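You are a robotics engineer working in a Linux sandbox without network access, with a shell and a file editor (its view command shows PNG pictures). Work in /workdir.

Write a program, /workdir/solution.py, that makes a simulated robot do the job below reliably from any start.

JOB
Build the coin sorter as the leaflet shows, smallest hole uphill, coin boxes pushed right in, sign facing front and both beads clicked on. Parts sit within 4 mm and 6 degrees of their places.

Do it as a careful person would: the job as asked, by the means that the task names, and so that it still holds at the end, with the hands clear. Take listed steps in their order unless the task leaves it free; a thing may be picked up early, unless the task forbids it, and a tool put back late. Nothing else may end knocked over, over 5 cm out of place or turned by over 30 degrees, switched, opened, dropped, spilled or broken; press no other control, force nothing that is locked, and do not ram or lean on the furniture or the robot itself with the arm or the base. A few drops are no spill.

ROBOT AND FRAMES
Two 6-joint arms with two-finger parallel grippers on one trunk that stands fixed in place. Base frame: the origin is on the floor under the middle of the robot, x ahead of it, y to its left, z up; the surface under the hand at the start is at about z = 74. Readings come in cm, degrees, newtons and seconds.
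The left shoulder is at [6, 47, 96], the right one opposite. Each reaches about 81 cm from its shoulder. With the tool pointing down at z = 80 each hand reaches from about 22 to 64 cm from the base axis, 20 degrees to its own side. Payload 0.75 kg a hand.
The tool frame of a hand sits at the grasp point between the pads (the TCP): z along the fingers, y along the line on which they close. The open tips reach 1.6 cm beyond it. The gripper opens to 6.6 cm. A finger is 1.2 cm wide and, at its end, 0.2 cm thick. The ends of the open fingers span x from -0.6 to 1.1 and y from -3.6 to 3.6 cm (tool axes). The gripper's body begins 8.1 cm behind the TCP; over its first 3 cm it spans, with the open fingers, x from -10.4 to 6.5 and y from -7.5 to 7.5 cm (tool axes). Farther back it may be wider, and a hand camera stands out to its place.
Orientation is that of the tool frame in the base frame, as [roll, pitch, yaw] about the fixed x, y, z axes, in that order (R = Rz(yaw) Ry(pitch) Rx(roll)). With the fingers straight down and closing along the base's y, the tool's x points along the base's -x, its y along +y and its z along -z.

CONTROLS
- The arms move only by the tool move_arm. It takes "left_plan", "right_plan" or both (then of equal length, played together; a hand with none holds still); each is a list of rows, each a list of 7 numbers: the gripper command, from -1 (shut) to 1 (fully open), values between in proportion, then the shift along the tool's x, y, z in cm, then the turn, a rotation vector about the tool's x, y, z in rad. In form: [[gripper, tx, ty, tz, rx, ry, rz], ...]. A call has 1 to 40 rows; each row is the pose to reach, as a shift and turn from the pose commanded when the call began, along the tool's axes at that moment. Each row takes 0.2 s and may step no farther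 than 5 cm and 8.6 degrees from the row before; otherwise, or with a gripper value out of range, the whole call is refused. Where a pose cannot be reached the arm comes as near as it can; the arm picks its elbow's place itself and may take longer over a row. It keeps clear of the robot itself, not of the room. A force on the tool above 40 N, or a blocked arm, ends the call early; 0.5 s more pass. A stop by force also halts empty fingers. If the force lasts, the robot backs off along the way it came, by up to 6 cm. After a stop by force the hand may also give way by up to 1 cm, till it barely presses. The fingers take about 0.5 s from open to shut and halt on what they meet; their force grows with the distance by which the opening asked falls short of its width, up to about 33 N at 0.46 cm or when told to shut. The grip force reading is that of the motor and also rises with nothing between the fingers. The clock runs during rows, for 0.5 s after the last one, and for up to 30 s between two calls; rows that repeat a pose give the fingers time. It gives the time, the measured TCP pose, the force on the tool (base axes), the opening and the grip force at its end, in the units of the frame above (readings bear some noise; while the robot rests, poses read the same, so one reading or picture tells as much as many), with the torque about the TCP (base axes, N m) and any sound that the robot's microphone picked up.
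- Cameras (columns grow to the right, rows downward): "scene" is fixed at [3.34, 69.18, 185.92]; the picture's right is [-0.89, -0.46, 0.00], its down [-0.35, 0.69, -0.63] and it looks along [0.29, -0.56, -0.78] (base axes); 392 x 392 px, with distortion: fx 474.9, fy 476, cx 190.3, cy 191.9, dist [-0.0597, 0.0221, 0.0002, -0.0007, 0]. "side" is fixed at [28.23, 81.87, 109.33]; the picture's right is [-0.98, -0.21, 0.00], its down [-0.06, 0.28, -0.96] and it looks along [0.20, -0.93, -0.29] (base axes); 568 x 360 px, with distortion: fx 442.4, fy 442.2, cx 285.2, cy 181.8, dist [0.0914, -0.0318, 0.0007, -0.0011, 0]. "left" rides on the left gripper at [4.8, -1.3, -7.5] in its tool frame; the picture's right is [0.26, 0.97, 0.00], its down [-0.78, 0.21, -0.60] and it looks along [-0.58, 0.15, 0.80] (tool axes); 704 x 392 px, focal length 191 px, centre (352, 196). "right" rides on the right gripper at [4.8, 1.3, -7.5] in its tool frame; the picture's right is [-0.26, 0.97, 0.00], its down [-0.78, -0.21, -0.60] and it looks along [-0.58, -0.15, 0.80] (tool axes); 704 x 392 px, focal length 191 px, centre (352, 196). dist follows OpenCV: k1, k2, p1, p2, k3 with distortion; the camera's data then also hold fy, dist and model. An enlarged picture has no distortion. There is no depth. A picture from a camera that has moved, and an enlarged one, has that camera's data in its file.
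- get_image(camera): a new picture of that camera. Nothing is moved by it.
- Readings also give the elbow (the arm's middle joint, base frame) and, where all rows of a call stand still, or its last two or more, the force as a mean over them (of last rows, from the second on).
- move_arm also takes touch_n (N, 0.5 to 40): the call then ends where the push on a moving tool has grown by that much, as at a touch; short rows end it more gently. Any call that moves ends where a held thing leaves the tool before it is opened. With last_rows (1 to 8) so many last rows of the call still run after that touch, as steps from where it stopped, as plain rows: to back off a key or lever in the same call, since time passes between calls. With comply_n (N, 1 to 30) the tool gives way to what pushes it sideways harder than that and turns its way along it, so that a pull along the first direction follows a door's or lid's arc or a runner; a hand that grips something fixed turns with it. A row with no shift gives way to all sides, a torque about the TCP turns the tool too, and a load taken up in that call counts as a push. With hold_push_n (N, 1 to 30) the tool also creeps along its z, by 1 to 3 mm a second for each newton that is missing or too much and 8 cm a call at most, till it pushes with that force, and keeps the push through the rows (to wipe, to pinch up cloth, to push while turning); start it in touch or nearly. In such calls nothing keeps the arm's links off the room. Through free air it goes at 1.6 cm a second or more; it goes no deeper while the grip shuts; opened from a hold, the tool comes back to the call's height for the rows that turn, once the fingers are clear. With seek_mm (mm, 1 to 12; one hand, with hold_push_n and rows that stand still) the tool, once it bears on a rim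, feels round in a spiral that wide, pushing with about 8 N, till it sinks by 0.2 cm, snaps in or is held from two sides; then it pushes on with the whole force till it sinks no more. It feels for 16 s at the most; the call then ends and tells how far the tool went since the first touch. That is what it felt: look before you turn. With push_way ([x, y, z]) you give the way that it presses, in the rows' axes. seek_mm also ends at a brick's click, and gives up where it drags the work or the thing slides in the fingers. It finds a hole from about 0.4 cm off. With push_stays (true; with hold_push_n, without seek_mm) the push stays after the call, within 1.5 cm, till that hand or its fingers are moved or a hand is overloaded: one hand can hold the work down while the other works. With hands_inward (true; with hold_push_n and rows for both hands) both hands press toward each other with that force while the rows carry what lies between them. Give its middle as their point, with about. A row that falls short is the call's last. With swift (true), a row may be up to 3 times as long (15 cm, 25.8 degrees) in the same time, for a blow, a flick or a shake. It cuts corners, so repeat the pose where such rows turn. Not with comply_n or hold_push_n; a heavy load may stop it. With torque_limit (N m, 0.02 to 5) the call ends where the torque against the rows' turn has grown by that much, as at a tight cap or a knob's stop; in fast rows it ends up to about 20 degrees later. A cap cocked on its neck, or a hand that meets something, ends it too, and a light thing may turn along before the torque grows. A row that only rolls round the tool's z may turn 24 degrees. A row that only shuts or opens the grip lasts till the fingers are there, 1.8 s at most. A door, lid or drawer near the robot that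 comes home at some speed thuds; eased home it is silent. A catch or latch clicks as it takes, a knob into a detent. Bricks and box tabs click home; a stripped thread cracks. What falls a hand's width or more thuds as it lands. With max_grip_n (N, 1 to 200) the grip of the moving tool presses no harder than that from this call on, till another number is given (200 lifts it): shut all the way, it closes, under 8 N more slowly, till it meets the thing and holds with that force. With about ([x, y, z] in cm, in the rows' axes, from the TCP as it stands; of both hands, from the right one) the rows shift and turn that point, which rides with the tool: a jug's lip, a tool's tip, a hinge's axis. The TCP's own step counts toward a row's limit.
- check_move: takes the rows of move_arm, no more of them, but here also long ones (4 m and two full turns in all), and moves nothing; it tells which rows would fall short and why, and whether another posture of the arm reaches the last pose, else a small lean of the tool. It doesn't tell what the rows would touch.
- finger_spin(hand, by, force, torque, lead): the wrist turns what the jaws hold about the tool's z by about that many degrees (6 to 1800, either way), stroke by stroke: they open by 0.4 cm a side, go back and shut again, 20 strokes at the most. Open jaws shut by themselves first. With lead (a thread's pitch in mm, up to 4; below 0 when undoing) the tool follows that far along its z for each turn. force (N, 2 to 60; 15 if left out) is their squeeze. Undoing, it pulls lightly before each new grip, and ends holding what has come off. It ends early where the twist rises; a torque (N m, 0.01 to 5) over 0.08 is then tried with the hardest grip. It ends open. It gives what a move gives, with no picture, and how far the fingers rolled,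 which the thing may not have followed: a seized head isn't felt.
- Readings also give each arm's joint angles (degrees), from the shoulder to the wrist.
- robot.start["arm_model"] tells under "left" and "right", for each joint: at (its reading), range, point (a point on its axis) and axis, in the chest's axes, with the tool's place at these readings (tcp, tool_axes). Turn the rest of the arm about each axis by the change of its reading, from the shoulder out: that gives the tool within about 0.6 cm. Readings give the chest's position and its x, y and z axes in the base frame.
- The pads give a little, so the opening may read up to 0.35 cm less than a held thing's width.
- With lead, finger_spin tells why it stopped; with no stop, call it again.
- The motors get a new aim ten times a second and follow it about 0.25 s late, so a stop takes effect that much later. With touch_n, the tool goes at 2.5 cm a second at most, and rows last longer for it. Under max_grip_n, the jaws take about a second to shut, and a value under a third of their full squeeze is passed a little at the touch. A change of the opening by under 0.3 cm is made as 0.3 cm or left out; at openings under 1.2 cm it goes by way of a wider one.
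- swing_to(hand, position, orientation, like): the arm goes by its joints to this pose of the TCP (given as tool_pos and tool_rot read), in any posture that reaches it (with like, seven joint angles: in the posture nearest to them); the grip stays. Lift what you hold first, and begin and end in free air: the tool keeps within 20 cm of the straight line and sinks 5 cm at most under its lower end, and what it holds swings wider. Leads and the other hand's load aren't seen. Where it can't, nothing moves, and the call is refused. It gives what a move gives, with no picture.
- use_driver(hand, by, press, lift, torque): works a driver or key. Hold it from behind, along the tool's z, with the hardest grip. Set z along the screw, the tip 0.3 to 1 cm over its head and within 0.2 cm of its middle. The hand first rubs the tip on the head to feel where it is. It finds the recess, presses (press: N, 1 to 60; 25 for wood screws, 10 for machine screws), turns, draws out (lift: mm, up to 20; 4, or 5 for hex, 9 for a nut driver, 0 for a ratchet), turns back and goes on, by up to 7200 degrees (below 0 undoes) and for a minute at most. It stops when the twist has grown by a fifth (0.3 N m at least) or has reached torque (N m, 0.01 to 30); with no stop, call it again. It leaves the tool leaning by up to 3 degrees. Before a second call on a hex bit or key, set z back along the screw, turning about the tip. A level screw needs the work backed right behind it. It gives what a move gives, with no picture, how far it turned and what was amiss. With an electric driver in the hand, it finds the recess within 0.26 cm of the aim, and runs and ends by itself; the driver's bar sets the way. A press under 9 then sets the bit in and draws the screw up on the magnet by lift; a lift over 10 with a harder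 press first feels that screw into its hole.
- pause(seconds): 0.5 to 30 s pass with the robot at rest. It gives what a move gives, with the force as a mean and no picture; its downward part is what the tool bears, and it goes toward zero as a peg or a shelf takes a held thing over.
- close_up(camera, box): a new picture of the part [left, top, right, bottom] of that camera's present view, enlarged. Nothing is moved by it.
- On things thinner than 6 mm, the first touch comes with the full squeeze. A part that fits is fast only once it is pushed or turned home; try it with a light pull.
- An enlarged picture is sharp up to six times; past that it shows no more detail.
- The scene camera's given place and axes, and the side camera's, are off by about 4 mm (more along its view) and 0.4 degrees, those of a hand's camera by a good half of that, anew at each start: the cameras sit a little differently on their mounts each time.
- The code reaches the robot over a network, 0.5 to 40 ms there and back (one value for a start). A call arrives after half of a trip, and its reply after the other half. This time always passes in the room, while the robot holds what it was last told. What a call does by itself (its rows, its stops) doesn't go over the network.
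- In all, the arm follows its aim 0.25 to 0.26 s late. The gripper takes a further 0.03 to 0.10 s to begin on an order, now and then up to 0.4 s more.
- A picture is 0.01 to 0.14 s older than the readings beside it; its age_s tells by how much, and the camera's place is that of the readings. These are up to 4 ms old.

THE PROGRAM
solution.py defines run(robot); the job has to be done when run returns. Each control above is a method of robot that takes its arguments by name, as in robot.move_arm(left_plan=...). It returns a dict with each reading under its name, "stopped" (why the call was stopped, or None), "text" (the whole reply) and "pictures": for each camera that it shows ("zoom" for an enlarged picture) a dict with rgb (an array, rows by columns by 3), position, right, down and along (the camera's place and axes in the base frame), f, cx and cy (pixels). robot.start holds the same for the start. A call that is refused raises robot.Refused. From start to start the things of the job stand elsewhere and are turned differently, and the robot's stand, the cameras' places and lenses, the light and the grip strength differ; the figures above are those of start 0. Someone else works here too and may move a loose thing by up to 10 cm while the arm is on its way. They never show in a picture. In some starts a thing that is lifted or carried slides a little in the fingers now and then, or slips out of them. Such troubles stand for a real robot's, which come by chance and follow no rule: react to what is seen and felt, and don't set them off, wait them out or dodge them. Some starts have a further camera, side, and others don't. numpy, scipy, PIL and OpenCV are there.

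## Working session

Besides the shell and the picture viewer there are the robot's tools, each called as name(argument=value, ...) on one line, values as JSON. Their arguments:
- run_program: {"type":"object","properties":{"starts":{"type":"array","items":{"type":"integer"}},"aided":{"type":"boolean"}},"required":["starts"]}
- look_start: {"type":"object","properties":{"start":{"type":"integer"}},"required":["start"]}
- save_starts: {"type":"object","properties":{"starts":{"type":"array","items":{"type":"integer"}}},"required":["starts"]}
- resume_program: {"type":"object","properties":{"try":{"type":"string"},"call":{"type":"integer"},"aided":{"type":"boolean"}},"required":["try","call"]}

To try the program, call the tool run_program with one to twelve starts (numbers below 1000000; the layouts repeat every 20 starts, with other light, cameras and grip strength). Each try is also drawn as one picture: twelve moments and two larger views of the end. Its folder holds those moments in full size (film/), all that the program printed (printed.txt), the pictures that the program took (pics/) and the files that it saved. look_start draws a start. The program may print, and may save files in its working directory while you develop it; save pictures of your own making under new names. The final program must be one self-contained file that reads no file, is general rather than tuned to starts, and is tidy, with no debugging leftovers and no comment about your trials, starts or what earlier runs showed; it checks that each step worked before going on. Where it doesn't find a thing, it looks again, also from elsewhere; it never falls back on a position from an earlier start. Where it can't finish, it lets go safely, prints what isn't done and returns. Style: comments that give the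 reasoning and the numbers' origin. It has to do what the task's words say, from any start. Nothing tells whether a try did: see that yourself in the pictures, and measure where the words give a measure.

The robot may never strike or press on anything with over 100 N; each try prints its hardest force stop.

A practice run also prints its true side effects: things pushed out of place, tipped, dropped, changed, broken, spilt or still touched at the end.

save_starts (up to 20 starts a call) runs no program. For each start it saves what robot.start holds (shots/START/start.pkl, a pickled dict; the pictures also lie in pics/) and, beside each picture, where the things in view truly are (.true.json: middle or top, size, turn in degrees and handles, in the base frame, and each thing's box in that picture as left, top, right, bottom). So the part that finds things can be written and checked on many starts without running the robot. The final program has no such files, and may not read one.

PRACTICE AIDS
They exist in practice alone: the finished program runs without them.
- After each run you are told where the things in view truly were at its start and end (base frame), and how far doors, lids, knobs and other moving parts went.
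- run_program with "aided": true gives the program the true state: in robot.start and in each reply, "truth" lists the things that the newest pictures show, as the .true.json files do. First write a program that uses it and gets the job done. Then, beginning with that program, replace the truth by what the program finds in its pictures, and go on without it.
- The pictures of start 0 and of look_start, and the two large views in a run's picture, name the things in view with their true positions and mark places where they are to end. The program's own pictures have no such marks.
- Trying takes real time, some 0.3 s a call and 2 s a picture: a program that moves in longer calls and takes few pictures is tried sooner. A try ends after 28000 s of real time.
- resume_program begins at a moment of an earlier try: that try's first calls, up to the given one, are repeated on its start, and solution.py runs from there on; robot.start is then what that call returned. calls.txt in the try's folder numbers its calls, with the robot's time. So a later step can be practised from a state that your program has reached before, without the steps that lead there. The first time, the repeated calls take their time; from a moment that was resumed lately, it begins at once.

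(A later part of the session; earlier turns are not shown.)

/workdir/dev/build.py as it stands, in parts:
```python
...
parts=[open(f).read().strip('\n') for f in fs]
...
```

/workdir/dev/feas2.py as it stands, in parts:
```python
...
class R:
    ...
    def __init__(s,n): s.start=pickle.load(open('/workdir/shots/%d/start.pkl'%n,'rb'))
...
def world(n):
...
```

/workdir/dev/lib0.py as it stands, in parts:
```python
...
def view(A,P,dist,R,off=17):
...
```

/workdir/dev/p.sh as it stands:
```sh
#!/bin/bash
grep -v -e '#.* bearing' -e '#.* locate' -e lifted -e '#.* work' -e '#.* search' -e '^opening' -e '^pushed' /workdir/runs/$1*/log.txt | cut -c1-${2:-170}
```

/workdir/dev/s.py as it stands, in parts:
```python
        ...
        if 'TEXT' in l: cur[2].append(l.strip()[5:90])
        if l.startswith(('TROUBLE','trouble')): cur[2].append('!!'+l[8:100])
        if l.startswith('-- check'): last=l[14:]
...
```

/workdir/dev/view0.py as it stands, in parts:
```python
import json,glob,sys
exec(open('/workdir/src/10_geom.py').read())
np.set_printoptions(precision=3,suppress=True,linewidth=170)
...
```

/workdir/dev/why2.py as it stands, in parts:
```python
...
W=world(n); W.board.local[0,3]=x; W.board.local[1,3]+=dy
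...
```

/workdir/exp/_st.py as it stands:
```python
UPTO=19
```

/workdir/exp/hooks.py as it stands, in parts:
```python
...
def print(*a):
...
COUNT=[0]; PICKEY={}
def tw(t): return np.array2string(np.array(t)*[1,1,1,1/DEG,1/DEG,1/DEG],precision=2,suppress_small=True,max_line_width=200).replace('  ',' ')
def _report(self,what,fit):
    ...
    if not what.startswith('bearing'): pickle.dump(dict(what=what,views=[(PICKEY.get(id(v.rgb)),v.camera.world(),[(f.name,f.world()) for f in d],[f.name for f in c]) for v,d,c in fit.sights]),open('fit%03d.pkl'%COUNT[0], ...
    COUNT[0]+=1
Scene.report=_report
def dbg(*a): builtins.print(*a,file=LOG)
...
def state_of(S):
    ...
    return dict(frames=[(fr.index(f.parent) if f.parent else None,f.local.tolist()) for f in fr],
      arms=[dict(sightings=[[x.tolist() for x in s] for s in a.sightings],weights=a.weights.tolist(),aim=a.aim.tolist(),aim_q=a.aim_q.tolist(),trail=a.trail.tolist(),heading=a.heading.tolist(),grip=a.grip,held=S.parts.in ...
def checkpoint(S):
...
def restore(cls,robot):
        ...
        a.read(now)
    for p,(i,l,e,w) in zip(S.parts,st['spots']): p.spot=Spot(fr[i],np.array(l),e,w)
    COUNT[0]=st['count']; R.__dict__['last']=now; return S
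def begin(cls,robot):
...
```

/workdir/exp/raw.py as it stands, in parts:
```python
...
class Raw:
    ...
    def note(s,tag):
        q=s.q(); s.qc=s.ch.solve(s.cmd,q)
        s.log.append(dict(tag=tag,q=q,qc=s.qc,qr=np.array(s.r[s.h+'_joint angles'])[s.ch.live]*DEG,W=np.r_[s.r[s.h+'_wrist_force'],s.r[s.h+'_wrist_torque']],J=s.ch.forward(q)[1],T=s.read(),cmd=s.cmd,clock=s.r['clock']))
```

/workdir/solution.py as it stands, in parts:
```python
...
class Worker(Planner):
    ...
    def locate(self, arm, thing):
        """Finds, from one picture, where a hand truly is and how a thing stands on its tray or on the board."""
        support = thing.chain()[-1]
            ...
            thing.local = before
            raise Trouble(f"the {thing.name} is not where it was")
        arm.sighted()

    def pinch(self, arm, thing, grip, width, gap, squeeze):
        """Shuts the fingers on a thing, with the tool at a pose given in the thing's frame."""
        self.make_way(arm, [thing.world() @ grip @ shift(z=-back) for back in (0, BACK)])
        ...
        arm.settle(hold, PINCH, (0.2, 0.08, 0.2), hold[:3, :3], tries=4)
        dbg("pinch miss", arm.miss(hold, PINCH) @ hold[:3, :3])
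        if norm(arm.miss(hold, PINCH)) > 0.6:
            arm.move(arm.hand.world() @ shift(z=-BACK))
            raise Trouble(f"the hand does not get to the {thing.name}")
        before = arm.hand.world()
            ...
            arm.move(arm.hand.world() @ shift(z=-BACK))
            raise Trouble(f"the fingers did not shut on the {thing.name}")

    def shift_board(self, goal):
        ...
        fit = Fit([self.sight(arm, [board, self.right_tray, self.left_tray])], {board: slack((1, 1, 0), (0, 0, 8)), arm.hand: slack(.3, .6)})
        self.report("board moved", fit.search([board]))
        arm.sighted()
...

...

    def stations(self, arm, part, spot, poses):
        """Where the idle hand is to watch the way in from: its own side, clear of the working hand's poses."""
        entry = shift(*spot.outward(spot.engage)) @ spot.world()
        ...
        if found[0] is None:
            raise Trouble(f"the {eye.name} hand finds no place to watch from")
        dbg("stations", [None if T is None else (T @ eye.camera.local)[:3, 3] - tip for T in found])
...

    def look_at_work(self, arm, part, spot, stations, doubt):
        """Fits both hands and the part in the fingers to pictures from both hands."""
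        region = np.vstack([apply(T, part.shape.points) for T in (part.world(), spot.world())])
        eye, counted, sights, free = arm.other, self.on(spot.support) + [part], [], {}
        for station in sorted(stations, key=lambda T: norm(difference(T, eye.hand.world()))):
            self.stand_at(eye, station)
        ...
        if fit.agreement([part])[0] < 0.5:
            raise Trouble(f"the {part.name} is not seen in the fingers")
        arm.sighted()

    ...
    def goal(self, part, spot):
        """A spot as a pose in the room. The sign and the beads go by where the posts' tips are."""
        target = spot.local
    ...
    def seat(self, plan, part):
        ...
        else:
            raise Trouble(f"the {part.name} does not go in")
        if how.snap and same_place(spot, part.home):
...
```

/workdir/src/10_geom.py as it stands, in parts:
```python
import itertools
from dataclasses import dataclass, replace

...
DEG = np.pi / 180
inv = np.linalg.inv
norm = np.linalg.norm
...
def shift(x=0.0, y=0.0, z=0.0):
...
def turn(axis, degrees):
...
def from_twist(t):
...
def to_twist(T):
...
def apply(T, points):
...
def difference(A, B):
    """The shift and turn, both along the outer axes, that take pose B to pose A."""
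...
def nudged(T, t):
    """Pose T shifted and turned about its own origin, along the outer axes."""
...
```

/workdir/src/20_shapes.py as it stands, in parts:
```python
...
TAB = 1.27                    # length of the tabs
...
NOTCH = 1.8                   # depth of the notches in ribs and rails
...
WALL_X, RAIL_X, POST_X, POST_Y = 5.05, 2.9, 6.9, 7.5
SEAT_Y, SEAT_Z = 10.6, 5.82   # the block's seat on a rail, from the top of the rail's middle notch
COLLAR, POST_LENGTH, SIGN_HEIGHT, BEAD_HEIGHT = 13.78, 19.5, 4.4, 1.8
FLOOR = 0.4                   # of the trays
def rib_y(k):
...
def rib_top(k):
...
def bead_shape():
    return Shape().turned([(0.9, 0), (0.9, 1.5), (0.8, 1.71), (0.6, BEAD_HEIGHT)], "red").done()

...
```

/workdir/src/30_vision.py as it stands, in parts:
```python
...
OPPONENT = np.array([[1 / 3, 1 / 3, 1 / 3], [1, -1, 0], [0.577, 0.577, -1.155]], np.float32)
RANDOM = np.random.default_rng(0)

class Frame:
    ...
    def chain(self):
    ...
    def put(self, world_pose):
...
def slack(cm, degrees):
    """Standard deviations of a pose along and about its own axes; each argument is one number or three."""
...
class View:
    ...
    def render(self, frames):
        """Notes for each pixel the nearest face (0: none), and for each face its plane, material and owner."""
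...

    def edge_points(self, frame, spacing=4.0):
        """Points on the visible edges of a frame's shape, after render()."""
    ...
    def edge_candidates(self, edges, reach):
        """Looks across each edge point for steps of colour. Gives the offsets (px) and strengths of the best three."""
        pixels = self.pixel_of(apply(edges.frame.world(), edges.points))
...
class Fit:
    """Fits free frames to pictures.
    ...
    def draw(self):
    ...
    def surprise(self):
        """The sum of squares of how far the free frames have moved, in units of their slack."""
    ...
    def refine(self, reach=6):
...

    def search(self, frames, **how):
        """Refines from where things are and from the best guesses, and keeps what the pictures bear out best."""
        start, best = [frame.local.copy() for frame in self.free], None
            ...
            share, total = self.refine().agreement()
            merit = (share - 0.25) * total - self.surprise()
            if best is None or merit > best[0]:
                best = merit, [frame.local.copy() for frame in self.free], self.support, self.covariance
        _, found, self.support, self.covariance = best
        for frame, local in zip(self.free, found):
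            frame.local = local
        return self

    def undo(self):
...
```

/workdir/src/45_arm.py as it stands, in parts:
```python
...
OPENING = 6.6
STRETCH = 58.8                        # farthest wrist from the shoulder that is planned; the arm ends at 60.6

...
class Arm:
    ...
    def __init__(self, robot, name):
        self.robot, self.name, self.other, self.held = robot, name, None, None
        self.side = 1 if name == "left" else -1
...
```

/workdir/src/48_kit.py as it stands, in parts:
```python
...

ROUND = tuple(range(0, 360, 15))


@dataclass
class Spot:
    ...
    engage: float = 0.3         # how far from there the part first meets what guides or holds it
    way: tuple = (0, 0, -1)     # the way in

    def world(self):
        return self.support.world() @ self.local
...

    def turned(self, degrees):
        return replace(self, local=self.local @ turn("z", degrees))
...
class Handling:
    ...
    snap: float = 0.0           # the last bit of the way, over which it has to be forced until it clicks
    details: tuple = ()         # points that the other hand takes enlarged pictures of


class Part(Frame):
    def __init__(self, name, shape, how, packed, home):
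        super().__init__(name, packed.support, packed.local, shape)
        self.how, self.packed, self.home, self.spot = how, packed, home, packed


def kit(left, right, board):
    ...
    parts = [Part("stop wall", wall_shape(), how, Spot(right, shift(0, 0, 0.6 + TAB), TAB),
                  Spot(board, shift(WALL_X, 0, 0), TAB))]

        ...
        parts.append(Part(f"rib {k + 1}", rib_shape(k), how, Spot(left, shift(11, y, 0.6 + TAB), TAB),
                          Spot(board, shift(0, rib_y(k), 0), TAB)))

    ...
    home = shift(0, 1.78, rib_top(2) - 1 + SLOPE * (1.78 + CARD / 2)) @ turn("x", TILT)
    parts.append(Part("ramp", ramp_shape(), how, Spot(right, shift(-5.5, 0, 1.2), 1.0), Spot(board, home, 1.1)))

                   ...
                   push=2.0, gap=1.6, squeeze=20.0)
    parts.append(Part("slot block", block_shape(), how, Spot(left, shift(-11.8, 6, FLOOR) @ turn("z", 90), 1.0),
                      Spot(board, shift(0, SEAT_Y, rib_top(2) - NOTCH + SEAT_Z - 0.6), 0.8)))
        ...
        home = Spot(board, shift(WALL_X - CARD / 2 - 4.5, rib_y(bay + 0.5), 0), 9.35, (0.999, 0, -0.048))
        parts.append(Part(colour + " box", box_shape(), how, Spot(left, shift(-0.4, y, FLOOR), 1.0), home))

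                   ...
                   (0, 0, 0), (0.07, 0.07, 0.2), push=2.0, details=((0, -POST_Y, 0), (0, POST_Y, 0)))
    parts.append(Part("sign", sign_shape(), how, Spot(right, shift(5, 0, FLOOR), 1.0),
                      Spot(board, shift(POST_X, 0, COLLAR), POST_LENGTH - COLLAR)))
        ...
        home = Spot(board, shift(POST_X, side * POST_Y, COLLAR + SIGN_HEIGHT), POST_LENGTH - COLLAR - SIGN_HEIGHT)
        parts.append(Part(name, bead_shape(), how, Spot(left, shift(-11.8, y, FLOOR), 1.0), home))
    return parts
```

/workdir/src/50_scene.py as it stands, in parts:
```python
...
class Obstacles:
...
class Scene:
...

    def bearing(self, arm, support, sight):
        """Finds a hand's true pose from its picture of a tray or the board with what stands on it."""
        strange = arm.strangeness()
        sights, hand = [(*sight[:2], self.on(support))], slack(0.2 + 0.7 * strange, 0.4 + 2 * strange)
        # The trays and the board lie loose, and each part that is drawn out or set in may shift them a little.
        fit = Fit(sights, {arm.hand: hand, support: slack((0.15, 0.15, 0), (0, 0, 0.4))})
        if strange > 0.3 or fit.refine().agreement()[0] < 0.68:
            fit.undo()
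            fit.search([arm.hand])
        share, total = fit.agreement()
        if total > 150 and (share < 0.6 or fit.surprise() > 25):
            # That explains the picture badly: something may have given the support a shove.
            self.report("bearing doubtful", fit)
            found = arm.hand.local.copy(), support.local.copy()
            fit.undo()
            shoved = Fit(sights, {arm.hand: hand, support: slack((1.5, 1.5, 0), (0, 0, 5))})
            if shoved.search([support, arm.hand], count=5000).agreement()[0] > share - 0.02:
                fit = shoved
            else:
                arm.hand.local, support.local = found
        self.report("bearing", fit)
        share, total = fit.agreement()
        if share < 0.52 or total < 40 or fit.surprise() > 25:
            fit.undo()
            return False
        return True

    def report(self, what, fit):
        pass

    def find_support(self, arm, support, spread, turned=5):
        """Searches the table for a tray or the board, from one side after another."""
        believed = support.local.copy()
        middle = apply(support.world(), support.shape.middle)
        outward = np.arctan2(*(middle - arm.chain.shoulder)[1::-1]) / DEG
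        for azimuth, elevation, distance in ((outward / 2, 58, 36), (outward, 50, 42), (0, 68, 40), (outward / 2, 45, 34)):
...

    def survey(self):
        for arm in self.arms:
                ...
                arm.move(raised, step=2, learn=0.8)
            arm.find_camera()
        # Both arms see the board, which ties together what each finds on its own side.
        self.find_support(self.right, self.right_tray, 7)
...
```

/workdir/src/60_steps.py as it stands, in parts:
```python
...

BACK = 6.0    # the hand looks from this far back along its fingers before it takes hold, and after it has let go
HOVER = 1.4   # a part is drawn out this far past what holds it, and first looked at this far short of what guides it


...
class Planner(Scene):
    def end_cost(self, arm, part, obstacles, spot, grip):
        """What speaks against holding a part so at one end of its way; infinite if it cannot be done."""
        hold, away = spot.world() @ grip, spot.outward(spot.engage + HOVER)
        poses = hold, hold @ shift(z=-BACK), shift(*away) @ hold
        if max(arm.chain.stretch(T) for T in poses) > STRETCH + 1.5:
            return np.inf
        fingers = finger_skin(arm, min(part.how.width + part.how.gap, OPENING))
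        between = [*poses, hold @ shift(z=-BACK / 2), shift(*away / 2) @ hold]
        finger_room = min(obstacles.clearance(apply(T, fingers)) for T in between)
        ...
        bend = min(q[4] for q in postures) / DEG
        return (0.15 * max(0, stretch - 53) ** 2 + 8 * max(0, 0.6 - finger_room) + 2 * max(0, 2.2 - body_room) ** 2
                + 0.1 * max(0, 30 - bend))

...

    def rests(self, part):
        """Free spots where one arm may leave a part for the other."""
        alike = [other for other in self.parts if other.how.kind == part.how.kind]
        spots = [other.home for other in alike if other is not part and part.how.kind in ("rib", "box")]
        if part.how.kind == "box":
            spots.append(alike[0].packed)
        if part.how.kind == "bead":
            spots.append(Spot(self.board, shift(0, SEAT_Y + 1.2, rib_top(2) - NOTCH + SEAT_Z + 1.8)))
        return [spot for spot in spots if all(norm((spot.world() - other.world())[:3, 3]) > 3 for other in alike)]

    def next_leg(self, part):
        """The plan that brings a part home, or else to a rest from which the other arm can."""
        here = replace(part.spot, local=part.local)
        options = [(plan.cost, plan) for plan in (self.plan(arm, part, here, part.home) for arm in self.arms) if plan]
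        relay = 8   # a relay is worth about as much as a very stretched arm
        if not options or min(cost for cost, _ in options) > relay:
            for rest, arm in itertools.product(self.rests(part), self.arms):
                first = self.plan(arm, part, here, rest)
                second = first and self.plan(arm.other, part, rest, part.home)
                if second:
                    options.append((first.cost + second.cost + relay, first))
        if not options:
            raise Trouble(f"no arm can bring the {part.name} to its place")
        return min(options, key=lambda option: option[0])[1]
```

```bash
cd /workdir; python3 - <<'E'
import re
def sub(f,a,b,n=1):
    s=open(f).read(); assert s.count(a)>=1,(f,a); open(f,'w').write(s.replace(a,b) if n==0 else s.replace(a,b,n))
V='src/30_vision.py'
sub(V,'''    def edge_points(self, frame, spacing=4.0):''','''    def paint_of(self, frame):
        """The name of the colour that the picture has where render() drew a frame's painted faces, or None."""
        painted = np.array([owner is frame for owner in self.face_owner]) & (self.face_material == "paint")
        pixels = self.rgb[painted[self.face_at]]
        if len(pixels) < 30:
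            return None
        hue, saturation, _ = colorsys.rgb_to_hsv(*np.median(pixels, 0))
        nearest = max(HUES, key=lambda name: np.cos((360 * hue - HUES[name]) * DEG))
        return nearest if saturation > 0.45 else None

    def edge_points(self, frame, spacing=4.0):''')
sub(V,'RANDOM = np.random','HUES = {"red": 5, "yellow": 42, "green": 100, "blue": 216}   # of the paints, in degrees, measured in pictures\nRANDOM = np.random')
sub(V,'''    def search(self, frames, **how):
        """Refines from where things are and from the best guesses, and keeps what the pictures bear out best."""''','''    def search(self, frames, plausible=lambda: True, **how):
        """Refines from where things are and from the best guesses, and keeps what the pictures bear out best."""''')
sub(V,'''            merit = (share - 0.25) * total - self.surprise()
''','''            merit = plausible(), (share - 0.25) * total - self.surprise()
''')
sub(V,'''        for frame, local in zip(self.free, found):
            frame.local = local
        return self''','''        for frame, local in zip(self.free, found):
            frame.local = local
        self.draw()
        return self''')
sub(V,'Gives the offsets (px) and strengths of the best three.','Gives the places (px) and strengths of the best four.')
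sub('src/10_geom.py','import itertools\n','import colorsys\nimport itertools\n')
sub('src/20_shapes.py','(0.6, BEAD_HEIGHT)], "red")','(0.6, BEAD_HEIGHT)], "paint")')

K='src/48_kit.py'
sub(K,'''    way: tuple = (0, 0, -1)     # the way in
''','''    way: tuple = (0, 0, -1)     # the way in
    aside: tuple = (0, 0, 0)    # a part comes and goes this far to the side, away from a close neighbour
''')
sub(K,'''    def turned(self, degrees):''','''    def stop(self):
        """The shift from the spot to where a part stops first on coming, and last on going."""
        return shift(*self.outward(self.engage + HOVER) + self.support.world()[:3, :3] @ self.aside)

    def turned(self, degrees):''')
sub(K,'''ROUND = tuple(range(0, 360, 15))
''','''ROUND = tuple(range(0, 360, 15))
HOVER = 1.8   # room round a part at its first stop: in a posture not yet sighted, the hand may be over 1 cm off
''')
sub(K,'''    def __init__(self, name, shape, how, packed, home):
        super().__init__(name, packed.support, packed.local, shape)
        self.how, self.packed, self.home, self.spot = how, packed, home, packed
''','''    def __init__(self, name, shape, how, packed, home, paint=None):
        super().__init__(name, packed.support, packed.local, shape)
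        self.how, self.packed, self.home, self.spot, self.paint = how, packed, home, packed, paint
        self.done = False

    def lay(self, spot):
        self.parent, self.local, self.spot = spot.support, spot.local.copy(), spot

    def loose(self):
        """Whether it just lies on a tray, where it may be moved about, rather than in a holder."""
        return self.parent is not self.home.support and self.parent is self.spot.support and self.spot.engage <= LYING
''')
sub(K,'''HOVER = 1.8 ''','''LYING = 1.0   # a part that merely lies somewhere is lowered on to its place from this height
HOVER = 1.8 ''')
sub(K,'Spot(board, shift(WALL_X, 0, 0), TAB))]','Spot(board, shift(WALL_X, 0, 0), TAB, aside=(-HOVER, 0, 0)))]')
sub(K,'Spot(board, shift(0, rib_y(k), 0), TAB)))','Spot(board, shift(0, rib_y(k), 0), TAB, aside=(-HOVER, 0, 0))))')
s=open(K).read()
s=s.replace('shift(-5.5, 0, 1.2), 1.0)','shift(-5.5, 0, 1.2), LYING)').replace('turn("z", 90), 1.0)','turn("z", 90), LYING)').replace('shift(5, 0, FLOOR), 1.0)','shift(5, 0, FLOOR), LYING)')
s=s.replace('Spot(left, shift(-0.4, y, FLOOR), 1.0), home))','Spot(left, shift(-0.4, y, FLOOR), LYING), home, colour))').replace('Spot(left, shift(-11.8, y, FLOOR), 1.0), home))','Spot(left, shift(-11.8, y, FLOOR), LYING), home, "red"))')
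open(K,'w').write(s)

A='src/45_arm.py'
sub(A,'STRETCH = 58.8                        # farthest wrist from the shoulder that is planned; the arm ends at 60.6','STRETCH = 59.4                        # farthest wrist from the shoulder that is planned; the arm ends at 60.6')

S='src/50_scene.py'
s=open(S).read()
a=s.index('    def bearing(self'); b=s.index('    def find_support(')
s=s[:a]+'''    def bearing(self, arm, support, sight):
        """Finds a hand's true pose from its picture of a tray or the board with what stands on it."""
        strange, things = arm.strangeness(), self.on(support)
        sights = [(*sight[:2], things)]
        # A hand that has stood still since it was last sighted is where it was; any change is then the support's.
        hand = slack(0.2 + 0.7 * strange, 0.4 + 2 * strange) if strange > 0.005 else slack(0.06, 0.12)

        def borne_out(fit):
            """The share of the edges that are seen, leaving out the loose part that fits worst: it may be gone."""
            loose = [[thing for thing in things if thing is not part] for part in things[1:] if part.loose()]
            return max(fit.agreement(some)[0] for some in [things] + loose)

        # The trays and the board lie loose, and each part that is drawn out or set in may shift them a little.
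        fit = Fit(sights, {arm.hand: hand, support: slack((0.15, 0.15, 0), (0, 0, 0.4))})
        if strange > 0.3 or borne_out(fit.refine()) < 0.68:
            fit.undo()
            fit.search([arm.hand])
        share = borne_out(fit)
        if fit.agreement()[1] > 150 and (share < 0.6 or fit.surprise() > 25):
            # That explains the picture badly: something may have given the support a shove.
            self.report("bearing doubtful", fit)
            found = arm.hand.local.copy(), support.local.copy()
            fit.undo()
            shoved = Fit(sights, {arm.hand: hand, support: slack((1.5, 1.5, 0), (0, 0, 5))})
            if borne_out(shoved.search([support, arm.hand], count=5000)) > share - 0.02:
                fit = shoved
            else:
                arm.hand.local, support.local = found
        self.report("bearing", fit)
        if borne_out(fit) < 0.52 or fit.agreement()[1] < 40 or fit.surprise() > 25:
            fit.undo()
            raise Trouble(f"the {support.name} is not where it was")
        arm.sighted()

'''+s[b:]
a=s.index('    def find_support('); b=s.index('    def survey(')
s=s[:a]+'''    def overviews(self, arm, middle):
        """Takes a hand to one view of a place on the table after another, yielding at each."""
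        outward = np.arctan2(*(middle - arm.chain.shoulder)[1::-1]) / DEG
        for azimuth, elevation, distance in ((0.5, 58, 36), (1, 50, 42), (0, 68, 40), (0.5, 45, 34)):
            azimuths = azimuth * outward * np.array([1, 0.5, 1.5])
            station = self.station(arm, middle, azimuths, (elevation, elevation + 8), [distance], 14)
            if station is not None:
                self.stand_at(arm, station)
                yield

    def find_support(self, arm, support, spread, turned=5):
        """Searches the table for a tray or the board, within about so many cm and degrees of where it is taken to be."""
        for _ in self.overviews(arm, apply(support.world(), support.shape.middle)):
            things, doubt = self.on(support), 0.4 + 0.6 * arm.strangeness()
            sight = arm.picture(), things + arm.fingers, things
            fit = Fit([sight], {support: slack((spread, spread, 0), (0, 0, turned)), arm.hand: slack(doubt, 2.4 * doubt)})
            share, total = fit.search([support, arm.hand], count=8000, keep=5).agreement()
            self.report("find " + support.name, fit)
            if share > 0.55 and total > 100:
                arm.sighted()
                return
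            fit.undo()
        raise Trouble(f"the {support.name} was not found")

    def is_seen(self, part, fit, least):
        """Whether the last picture of a fit shows at least such a share of a part's edges, and its colour."""
        share, total = fit.agreement([part])
        return share >= least and total > 8 and part.paint in (None, fit.sights[-1][0].paint_of(part))

    def find_loose(self, arm, part):
        """Looks for a part that lay on a tray, within the 10 cm by which someone may have moved it."""
        tray = part.parent
        others = Obstacles([other for other in self.on(tray)[1:] if other is not part])

        def plausible():
            return self.is_seen(part, fit, 0.55) and others.clearance(apply(part.world(), part.shape.skin)) > -0.3

        for _ in self.overviews(arm, apply(part.world(), part.shape.middle)):
            sight = self.sight(arm, [part], apply(part.world(), part.shape.points), 11)
            self.bearing(arm, tray, sight)
            fit = Fit([sight], {part: slack((5, 5, 0.1), (0.5, 0.5, 12))}).search([part], plausible, count=12000, keep=10)
            self.report("find " + part.name, fit)
            if plausible():
                part.lay(replace(part.spot, local=part.local))
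                return
            fit.undo()
        raise Trouble(f"the {part.name} was not found")

    def take_stock(self, arm, tray):
        """Finds a tray afresh, and each loose part that is no longer where it was on it."""
        self.find_support(arm, tray, 4)
        missing = []
        for part in self.on(tray)[1:]:
            if part.loose():
                sight = self.sight(arm, self.on(tray), apply(part.world(), part.shape.points), 5)
                fit = Fit([sight], {arm.hand: slack(0.2, 0.4), part: slack((0.2, 0.2, 0.03), (0.5, 0.5, 2))}).refine(8)
                self.report("stock " + part.name, fit)
                if not self.is_seen(part, fit, 0.62):
                    missing.append((fit.agreement([part])[0], part))
                fit.undo()
        for _, part in sorted(missing, key=lambda entry: entry[0]):
            self.find_loose(arm, part)

'''+s[b:]
s=s.replace('''            arm.find_camera()
''','''            if not (arm.find_camera() or arm.find_camera()):
                print(f"The {arm.name} camera does not show its fingers well; going by its stated place.")
''')
open(S,'w').write(s)

P='src/60_steps.py'
s=open(P).read()
s=s.replace('''HOVER = 1.4   # a part is drawn out this far past what holds it, and first looked at this far short of what guides it
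''','')
s=s.replace('''        hold, away = spot.world() @ grip, spot.outward(spot.engage + HOVER)
        poses = hold, hold @ shift(z=-BACK), shift(*away) @ hold
''','''        hold = spot.world() @ grip
        poses = hold, hold @ shift(z=-BACK), shift(*spot.outward(spot.engage + 0.5)) @ hold, spot.stop() @ hold
''')
s=s.replace("shift(*away / 2) @ hold]","shift(*spot.outward(spot.engage / 2)) @ hold]")
s=s.replace('''        return (0.15 * max(0, stretch - 53) ** 2 + 8 * max(0, 0.6 - finger_room) + 2 * max(0, 2.2 - body_room) ** 2
                + 0.1 * max(0, 30 - bend))''','''        # The weights make any one of these, at its limit, count about as much as a relay.
        return (0.15 * max(0, stretch - 53) ** 2 + 8 * max(0, stretch - 58.6) + 8 * max(0, 0.6 - finger_room)
                + 2 * max(0, 2.2 - body_room) ** 2 + 0.1 * max(0, 30 - bend))''')
a=s.index('    def rests(')
s=s[:a]+'''    def rests(self, part):
        """Free spots where a part may be left, for the other arm or for another grip."""
        alike = [other for other in self.parts if other.how.kind == part.how.kind and other is not part]
        spots = [other.home for other in alike if part.how.kind in ("rib", "box")]
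        if part.how.kind == "box":
            spots += [other.packed for other in alike + [part]]
        if part.how.kind == "bead":
            spots.append(Spot(self.board, shift(0, SEAT_Y + 1.2, rib_top(2) - NOTCH + SEAT_Z + 1.8)))   # on the block
        return [spot for spot in spots if norm((spot.world() - part.world())[:3, 3]) > 1
                and Obstacles(alike).clearance(apply(spot.world(), part.shape.skin)) > 0.3]

    def next_leg(self, part):
        """The plan that brings a part home, or else to a rest from which an arm can."""
        here = replace(part.spot, local=part.local)
        options = [(plan.cost, plan) for plan in (self.plan(arm, part, here, part.home) for arm in self.arms) if plan]
        if not options or min(cost for cost, _ in options) > RELAY:
            for rest in self.rests(part):
                firsts = [plan for plan in (self.plan(arm, part, here, rest) for arm in self.arms) if plan]
                seconds = [plan for plan in (self.plan(arm, part, rest, part.home) for arm in self.arms if firsts) if plan]
                options += [(first.cost + second.cost + RELAY, first) for first in firsts for second in seconds]
        if not options:
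            raise Trouble(f"no arm can bring the {part.name} to its place")
        return min(options, key=lambda option: option[0])[1]

    def rehearse(self, place):
        """What the whole build would cost with the board at a place; infinite if it cannot be done there."""
        board, before = self.board.local, [(part, part.spot, part.local) for part in self.parts]
        self.board.local, cost = place, 0
        try:
            for tray in (self.left_tray, self.right_tray):
                if Obstacles([tray]).clearance(apply(place @ shift(z=-1), self.board.shape.skin)) < 1.0:
                    return np.inf
            for part in self.parts:
                while not same_place(part.spot, part.home):
                    plan = self.next_leg(part)
                    cost += plan.cost
                    part.lay(plan.target)
            return cost
        except Trouble:
            return np.inf
        finally:
            self.board.local = board
            for part, spot, local in before:
                part.parent, part.spot, part.local = spot.support, spot, local

    def best_board_place(self):
        """Where the board should lie, or None if it is well where it is.

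        Only at about 48 cm ahead do the arms reach its back and still have room to push the boxes in at its front.
        """
        x, y, z = self.board.local[:3, 3]
        places = [None] * int(abs(x - 48) < 2) + [shift(ahead, y + left, z) for ahead, left in (
            (48, 0), (47, 0), (48, -1.8), (48, 1.5), (49, -1.8), (46, 0), (49, 0))]
        costs = []
        for place in places:
            costs.append(self.rehearse(self.board.local if place is None else place) + 10 * (place is not None))
            dbg("rehearsed", None if place is None else place[:2, 3], costs[-1])
            if costs[-1] < 100:   # with every part within easy reach, the build costs 70 to 80
                break
        return places[int(np.argmin(costs))]


def same_place(a, b):
    return a.support is b.support and norm((a.local - b.local)[:3, 3]) < 0.1
'''
s=s.replace('''BACK = 6.0 ''','''RELAY = 8.0   # what it costs to set a part down on its way, on the scale of end_cost()
BACK = 6.0 ''')
open(P,'w').write(s)
E
cat > src/70_work.py <<'E'
# --------------------------------------------------------------------------------------
# The work: taking a part, setting it in under the other hand's camera, and checking it.
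# --------------------------------------------------------------------------------------

PLAY = slack((0.04, 0.04, 0.015), 0.2)   # how far a part may have moved in its slots since it was last seen
MISHAPS = 5                              # so many are put up with for one part


class Worker(Planner):
    # ---- taking hold

    def locate(self, arm, thing):
        """Finds, from one picture, where a hand truly is and how a thing stands on its tray or on the board."""
        support = thing.chain()[-1]
        sight = self.sight(arm, self.on(support), apply(thing.world(), thing.shape.points), 4 + 2 * arm.strangeness())
        self.bearing(arm, support, sight)
        fit = Fit([sight], {arm.hand: slack(0.2, 0.4), thing: slack((0.08, 0.08, 0.03), 1.0)}).refine(8)
        self.report("locate " + thing.name, fit)
        arm.sighted()
        return fit

    def approach(self, arm, thing, grip, wary):
        """Brings the open fingers round a thing, looking twice on the way in. wary: mind its neighbours too."""
        for back in (2.5, 0):
            fit = self.locate(arm, thing)
            if fit.agreement([thing])[0] < 0.5 or thing in self.parts and not self.is_seen(thing, fit, 0.5):
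                fit.undo()
                raise Trouble(f"the {thing.name} is not where it was")
            for other in self.on(thing.chain()[-1])[1:]:
                share, total = fit.agreement([other])
                if wary and other.loose() and total > 60 and share < 0.35:
                    raise Trouble(f"the {other.name} is not where it was")
            arm.move(thing.world() @ grip @ shift(z=-back), step=0.8, learn=0.5)
        hold = thing.world() @ grip
        arm.settle(hold, PINCH, (0.2, 0.08, 0.2), hold[:3, :3], tries=4)
        dbg("pinch miss", arm.miss(hold, PINCH) @ hold[:3, :3])
        if norm(arm.miss(hold, PINCH)) > 0.6:
            raise Trouble(f"the hand does not get to the {thing.name}")

    def pinch(self, arm, thing, grip, how, wary=True):
        """Shuts the fingers on a thing, with the tool at a pose given in the thing's frame."""
        self.make_way(arm, [thing.world() @ grip @ shift(z=-back) for back in (0, BACK)])
        arm.set_opening(how.width + how.gap)
        self.travel(arm, thing.world() @ grip @ shift(z=-BACK))
        outside = arm.hand.world()
        try:
            self.approach(arm, thing, grip, wary)
            arm.shut(how.squeeze)
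            dbg("opening", arm.opening)
            if not how.fits(arm.opening):
                raise Trouble(f"the fingers did not shut on the {thing.name}")
        except Trouble:
            arm.set_opening(how.width + how.gap)
            arm.move(outside)
            raise

    def let_go(self, arm, how):
        arm.move(arm.hand.world())   # with no push left in the joints, the hand stays put as it opens
        arm.held = None
        arm.set_opening(how.width + how.gap)
        arm.move(arm.hand.world() @ shift(z=-BACK), step=0.8)

    def shift_board(self, place):
        """Slides the empty board over the table by the socket of its right post."""
        arm, board = self.right, self.board
        grip = grip_pose(SOCKET.points[0], SOCKET.leans[0])
        self.pinch(arm, board, grip, SOCKET)
        arm.move(place @ grip, step=0.6)
        board.local = place.copy()
        self.let_go(arm, SOCKET)
        # The trays have stayed, so they tell the board's shift from the hand's error.
        sight = self.sight(arm, [board, self.right_tray, self.left_tray])
        fit = Fit([sight], {board: slack((1, 1, 0), (0, 0, 8)), arm.hand: slack(0.3, 0.6)}).search([board])
        self.report("board moved", fit)
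        if fit.agreement([board])[0] < 0.5 or norm(difference(board.local, place) / slack(1, 4)) > 1:
            raise Trouble("the board did not follow the hand")
        arm.sighted()

    def take(self, plan, part, wary):
        arm, source = plan.arm, plan.source
        part.local = source.local.copy()
        self.make_way(arm, [source.stop() @ part.world() @ plan.grip])
        self.pinch(arm, part, plan.grip, part.how, wary)
        # The fingers centre the part between them and turn it flat against their faces.
        arm.pads.local, arm.held, arm.plan = shift(*PINCH), part, plan
        slip = to_twist(inv(arm.pads.world()) @ part.world() @ plan.grip @ shift(*PINCH))
        part.parent, part.local = arm.pads, from_twist(slip * [1, 0, 1, 0, 1, 0]) @ inv(plan.grip @ shift(*PINCH))
        self.draw_out(arm, source, arm.hand.world())

    def draw_out(self, arm, spot, inside):
        """Takes the held part out to a spot's first stop. inside: the hand's pose with the part right in."""
        if any(spot.aside):
            arm.move(shift(*spot.outward(spot.engage + HOVER / 2)) @ inside, step=0.6)
        arm.move(spot.stop() @ inside, step=0.6)

    # ---- setting in

    def stations(self, arm, part, spot, poses):
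        """Where the idle hand is to watch the way in from: its own side, clear of the working hand's poses."""
        entry = shift(*spot.outward(spot.engage)) @ spot.world()
        eye, room, tip = arm.other, swept(arm, poses), apply(entry, part.how.tip)
        azimuths, distances = arm.side * np.array([50, 65, 35, 80]), (30, 36, 44, 52)
        details = [apply(entry, point) for point in part.how.details]
        found = [self.station(eye, tip, azimuths, (50, 40, 60, 30), distances, 20, room, details) if details else None]
        if found[0] is None:
            found = [self.station(eye, tip, azimuths, (40, 30, 50, 60), distances, 20, room)]
        # The hand that holds a post sees nothing of its lower end, so the depth has to come from a second view.
        if part.how.kind == "post":
            azimuths = arm.side * np.array([15, 25, 5])
            found.append(self.station(eye, tip + [0, 0, 9], azimuths, (30, 40, 20), distances, 20, room))
        if found[0] is None:
            raise Trouble(f"the {eye.name} hand finds no place to watch from")
        dbg("stations", [None if T is None else (T @ eye.camera.local)[:3, 3] - tip for T in found])
        return [T for T in found if T is not None]

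    def look_at_work(self, arm, part, spot, stations, doubt):
        """Fits both hands and the part in the fingers to pictures from both hands.

        doubt: 1 where the part may have moved in the fingers since it was last seen, less where it has hardly had cause.
        """
        if not part.how.fits(arm.opening):
            raise Trouble(f"the {part.name} is no longer between the fingers")
        region = np.vstack([apply(T, part.shape.points) for T in (part.world(), spot.world())])
        eye, counted, sights, free = arm.other, self.on(spot.support) + [part], [], {}
        for station in sorted(stations, key=lambda T: norm(difference(T, eye.hand.world()))):
            self.stand_at(eye, station)
            seen = [self.sight(eye, counted, region, 3 + 2 * eye.strangeness())]
            self.bearing(eye, spot.support, seen[0])
            seen += [self.sight(eye, counted, apply(part.world(), [point]), 4) for point in part.how.details]
            free[self.kept(eye, seen)] = slack(0.2, 0.4)
            sights += seen
        strange = arm.strangeness()
        sights.append(self.sight(arm, counted, region, 3 + 2 * strange))
        free[arm.hand] = slack(0.15 + 0.75 * strange, 0.3 + 2 * strange)
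        free[arm.pads] = doubt * slack((0.2, 0.06, 0.2), (0.8, 2.0, 0.8))
        free.update({other: PLAY for other in counted[1:-1] if other.parent is spot.support})
        fit = Fit(sights, free).refine(8)
        if doubt >= 1 or fit.agreement([part])[0] < 0.68:
            # The hand may be off, or the part may have slid or swung between the fingers, or both.
            fit.undo()
            moved = [(view, drawn, counted if view.camera is arm.camera else [part]) for view, drawn, _ in sights]
            for wide in (1, 3):
                rough = Fit(moved, {arm.hand: free[arm.hand], arm.pads: slack((0.5, 0.06, 0.5), (0.8, 7 * wide, 0.8))})
                for frames in ([arm.hand], [arm.hand, arm.pads], [arm.pads]):
                    rough.search(frames, keep=2)
                self.report("search " + part.name, rough)
                if rough.agreement([part])[0] > 0.6:
                    break
            fit = Fit(sights, free).refine(8)
        self.report("work " + part.name, fit)
        if fit.agreement([part])[0] < 0.5:
            raise Trouble(f"the {part.name} is not seen in the fingers")
        arm.sighted()

    def goal(self, part, spot):
        """A spot as a pose in the room. The sign and the beads go by where the posts' tips are."""
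        target = spot.local
        if part.how.kind in ("sign", "bead") and same_place(spot, part.home):
            left, right = ((apply(post.local, (0, 0, POST_LENGTH)) - post.home.local[:3, 3]) * [1, 1, 0]
                           for post in self.parts if post.how.kind == "post")
            if part.how.kind == "sign":
                target = nudged(target, np.r_[(left + right) / 2, 0, 0, (right - left)[0] / (2 * POST_Y)])
            else:
                target = shift(*(left if target[1, 3] > 0 else right)) @ target
        return spot.support.world() @ target

    def hand_at(self, arm, spot, short=0.0):
        """The hand's pose that has the held part so far short of a spot, on its way in."""
        return shift(*spot.outward(short)) @ self.goal(arm.held, spot) @ inv(arm.held.world()) @ arm.hand.world()

    def short_of(self, part, spot):
        """How far a part's tip still has to go."""
        tip = part.how.tip
        return (apply(part.world(), tip) - apply(self.goal(part, spot), tip)) @ spot.outward(1)

    def enter(self, arm, part, spot, stations, aside):
        """Lines the held part up and slides it in. False where it meets a rim instead.

        The joints give way, so a part that is held up stays short of its aim, and presses with a few newtons only.
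        """
        how, engage = part.how, spot.engage
        arm.move(self.hand_at(arm, spot, engage + 0.5), step=0.5, learn=0.5)
        self.look_at_work(arm, part, spot, stations, 0.5)
        tip = apply(inv(arm.hand.world()) @ part.world(), how.tip)
        axes = spot.support.world()[:3, :3]
        arm.settle(aside @ self.hand_at(arm, spot, engage + 0.25), tip, how.within, axes, tries=12)
        dbg("settled", arm.miss(self.hand_at(arm, spot, engage + 0.25), tip) @ axes)
        for n, short in enumerate(np.linspace(max(engage - 0.5, 0), how.snap, int(engage / 1.4) + 1 + (engage > 0.5))):
            trail = arm.trail
            arm.move(aside @ self.hand_at(arm, spot, short), step=0.35, learn=0.4)
            dbg(" in", round(short, 2), arm.miss(self.hand_at(arm, spot, short), tip) @ axes)
            if engage > 5 and n % 2 == 0 and short > 0:
                self.look_at_work(arm, part, spot, stations, 0.5)
            if self.short_of(part, spot) > short + (0.45 if n else 0.33):
                arm.trail = trail   # this miss was no fault of the command
                return False
        return True

    def click_on(self, arm, way):
        """Presses harder and harder until a click is heard. Push fits are said to take up to 25 N."""
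        clicks, start = arm.clicks, arm.hand.world()
        try:
            for force in range(6, 32, 2):
                arm.press(start, way * force)
                dbg("press", force, tw(difference(arm.hand.world(), start)), "force", arm.robot.last[arm.name + "_wrist_force"], arm.opening)
                if arm.clicks > clicks:
                    break
            arm.press(arm.hand.world(), way * 5)
        except Trouble:   # the robot's own stop on force
            if arm.clicks == clicks:
                raise
        return arm.clicks > clicks

    def seat(self, arm, spot):
        """Carries the held part to a spot, sets it in, lets go and looks whether it sits."""
        part, how = arm.held, arm.held.how
        inside = self.hand_at(arm, spot)
        poses = [spot.stop() @ inside, self.hand_at(arm, spot, spot.engage), inside, inside @ shift(z=-BACK)]
        self.make_way(arm, poses)
        self.travel(arm, poses[0])
        stations = self.stations(arm, part, spot, poses)
        # A part that has swung in the fingers is first set straight, well short of the way in.
        for _ in range(4):
            self.look_at_work(arm, part, spot, stations, 1)
            stop = spot.stop() @ self.hand_at(arm, spot)
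            if norm(difference(stop, arm.hand.world())[3:]) < 2.5 * DEG:
                break
            arm.move(stop, step=0.5, learn=0.5)
        # Where it meets the rim, it is tried again, later also a little to each side, first the way it fits closest.
        crosswise = sorted(np.argsort(np.abs(spot.way))[:2], key=lambda axis: how.within[axis])
        across = (spot.support.world()[:3, :3] * how.within)[:, crosswise]
        clicked = False
        try:
            for offsets in ((0, 0), (0, 0), (3, 0), (-3, 0), (0, 2), (0, -2), (3, 2), (-3, -2), (3, -2), (-3, 2)):
                aside = shift(*across @ offsets)
                if self.enter(arm, part, spot, stations, aside):
                    break
            else:
                raise Trouble(f"the {part.name} does not go in")
            if how.snap and same_place(spot, part.home):
                clicked = self.click_on(arm, -spot.outward(1))
            else:
                arm.press(aside @ self.hand_at(arm, spot), -spot.outward(how.push))
            if not clicked:
                self.look_at_work(arm, part, spot, stations[:1], 1)
                dbg("seen", tw(difference(inv(spot.support.world()) @ part.world(), spot.local)))
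                if self.short_of(part, spot) > 0.3:
                    raise Trouble(f"the {part.name} does not go right in")
        except Trouble:
            if how.fits(arm.opening):
                self.draw_out(arm, spot, self.hand_at(arm, spot))
            raise
        reached = self.goal(part, spot)
        part.lay(spot)
        part.put(reached)
        self.let_go(arm, how)
        if not clicked:
            self.check(arm, part)

    def check(self, arm, part):
        """Makes sure from a picture that a part sits in its spot, within the job's 4 mm and 6 degrees less a margin."""
        fit = self.locate(arm, part)
        share = fit.agreement([part])[0]
        elsewhere = Fit(fit.sights, {arm.hand: slack(0.1, 0.2), part: slack(0.4, 3)}).search([part])
        self.report("check " + part.name, elsewhere)
        if elsewhere.agreement([part])[0] < share + 0.1:
            elsewhere.undo()
        off = difference(part.world(), self.goal(part, part.spot))
        off[:3] += np.cross(off[3:], part.world()[:3, :3] @ part.shape.middle)
        dbg("left at", tw(off))
        if max(share, elsewhere.agreement([part])[0]) < 0.45 or norm(off[:3]) > 0.33 or norm(off[3:]) > 5 * DEG:
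            raise Trouble(f"the {part.name} does not sit right")

    # ---- keeping going

    def holder(self, part):
        return next((arm for arm in self.arms if arm.held is part), None)

    def look_afresh(self, part):
        """After a mishap, finds again what may have been moved."""
        arm = self.holder(part)
        if arm and not part.how.fits(arm.opening):
            raise Trouble(f"the {part.name} has slipped out")
        support = arm.plan.target.support if arm else part.spot.support
        if arm:
            self.find_support(arm.other, support, 3)
        else:
            eye = self.left if apply(support.world(), support.shape.middle)[1] > 0 else self.right
            self.park(eye.other)
            self.take_stock(eye, support)

    def bring(self, part):
        """Takes a part to its place, in as many legs as that needs."""
        for mishaps in range(MISHAPS + 1):
            try:
                if mishaps:
                    self.look_afresh(part)
                while not part.done:
                    if not self.holder(part):
                        plan = self.next_leg(part)
                        dbg("==", part.name, plan.arm.name, "lean", round(np.arccos(-plan.grip[2, 2]) / DEG), apply(plan.grip, PINCH), "to", plan.target.local[:3, 3])
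                        self.take(plan, part, wary=mishaps < 2)
                    arm = self.holder(part)
                    self.seat(arm, arm.plan.target)
                    part.done = same_place(part.spot, part.home)
                    checkpoint(self)
                return
            except Trouble as trouble:
                print(f"Mishap: {trouble}.")
        raise Trouble(f"the {part.name} could not be brought to its place")

    def lay_board(self):
        place = self.best_board_place()
        for mishaps in range(MISHAPS + 1 if place is not None else 0):
            try:
                if mishaps:
                    self.find_support(self.right, self.board, 5)
                return self.shift_board(place)
            except Trouble as trouble:
                print(f"Mishap: {trouble}.")
E
python3 - <<'E'
def sub(f,a,b,n=1):
    s=open(f).read(); assert s.count(a)>=1,(f,a); open(f,'w').write(s.replace(a,b,n))
K='/workdir/src/48_kit.py'
sub(K,'''    details: tuple = ()         # points that the other hand takes enlarged pictures of
''','''    details: tuple = ()         # points that the other hand takes enlarged pictures of

    def fits(self, opening):
        """Whether shut fingers at this opening are on the part. Their pads are said to give by up to 0.35 cm."""
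        return self.width - 0.35 < opening < self.width + 0.2


SOCKET = Handling("socket", 2.2, [(POST_X, -POST_Y, 2.2)], [50], 0, (0,), (0, 0, 0), (0, 0, 0), gap=3.0)
''')
sub('/workdir/src/45_arm.py','self.robot, self.name, self.other, self.held = robot, name, None, None','self.robot, self.name, self.other = robot, name, None\n        self.held = self.plan = None   # the part in the fingers, and where it is going')
H='/workdir/exp/hooks.py'
sub(H,"extra=getattr(S,'extra',{}))","done=[p.done for p in S.parts])")
sub(H,"for p,(i,l,e,w) in zip(S.parts,st['spots']): p.spot=Spot(fr[i],np.array(l),e,w)","for p,(i,l,e,w,*a) in zip(S.parts,st['spots']): p.spot=Spot(fr[i],np.array(l),e,w,*a); p.done=same_place(p.spot,p.home)")
sub(H,"p.spot.engage,p.spot.way)","p.spot.engage,p.spot.way,p.spot.aside)")
sub(H,"    COUNT[0]+=1\n","    COUNT[0]+=1\n")
E
cat > exp/e5.py <<'E'
def run(robot):
    S,resumed=begin(Worker,robot)
    try:
        if not resumed:
            S.survey(); checkpoint(S); S.lay_board(); checkpoint(S)
        for p in S.parts[:UPTO]: S.bring(p)
        for a in S.arms: S.park(a)
        print('FINISHED')
    except Trouble as e: print('TROUBLE',e)
E
sed -i "s/if l.startswith(('TROUBLE','trouble')): cur\[2\].append('!!'+l\[8:100\])/if l.startswith(('TROUBLE','Mishap')): cur[2].append('!!'+l[8:100])\n        if l.startswith('FINISHED'): cur[2].append('FINISHED')/" dev/s.py
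sed -i 's/-e .#.\* search. /-e "#.* search" -e "#.* check" /' dev/p.sh
dev/b.sh e5 19; python3 dev/feas2.py 1,9 "[(48,0),(48,-1.8)]"
```

```text
1 [48. -6.] 180 !green box (17s)
1 [48.  -7.8] 177 !green box (16s)
9 [ 48.  -15.8] 81 slotblock:13 (11s)
9 [ 48.  -17.6] 455 !rib 5 !rib 4 !rib 2 !rib 1 slotblock:13 (11s)
```

```bash
cd /workdir; cat >> dev/why2.py <<'E'
if len(sys.argv)>5:
  arm=W.left
  for lean in (30,40,50,55):
    g=grip_pose(p.how.points[0],lean,p.how.yaw); hold=p.spot.world()@g
    for lab,T in (('hold',hold),('back',hold@shift(z=-BACK)),('stop',p.spot.stop()@hold)):
        print(lean,lab,sorted((round(float(Obstacles([f]).clearance(apply(T,arm.hand.shape.skin))),1),f.name) for f in W.things()+W.room if f is not p)[:2])
E
python3 dev/why2.py 1 48 -1.8 "green box" 1 | tail -12
```

```text
30 hold [(0.3, 'front rail'), (0.4, 'ramp')]
30 back [(0.9, 'front rail'), (1.0, 'slot block')]
30 stop [(0.3, 'front rail'), (0.6, 'ramp')]
40 hold [(0.3, 'front rail'), (0.6, 'ramp')]
40 back [(2.1, 'front rail'), (2.2, 'slot block')]
40 stop [(0.3, 'front rail'), (0.7, 'ramp')]
50 hold [(0.3, 'front rail'), (2.0, 'ramp')]
50 back [(4.0, 'back'), (4.0, 'back')]
50 stop [(0.3, 'front rail'), (1.3, 'ramp')]
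55 hold [(0.7, 'front rail'), (1.2, 'left tray')]
55 back [(4.0, 'back'), (4.0, 'back')]
55 stop [(0.7, 'front rail'), (2.0, 'ramp')]
```

```bash
cd /workdir; (python3 dev/feas2.py 1 "[(48,-2.6),(48.5,-2.3),(49,-1.8),(49.5,-1.8)]" & python3 dev/feas2.py 3 "[(48,-2.6),(48.5,-2.3),(49,-2.3),(50,-1.8)]"; wait) | sort -n
```

```text
1 [48.  -8.6] 91 yellowbox:8 (17s)
1 [48.5 -8.3] 89  (16s)
1 [49.  -7.8] 90  (16s)
1 [49.5 -7.8] 91  (16s)
3 [48.  -8.6] 92 frontrail:8 yellowbox:8 (17s)
3 [48.5 -8.3] 91 frontrail:8 (16s)
3 [49.  -8.3] 91 frontrail:8 (16s)
3 [50.  -7.8] 96 frontrail:8 (16s)
```

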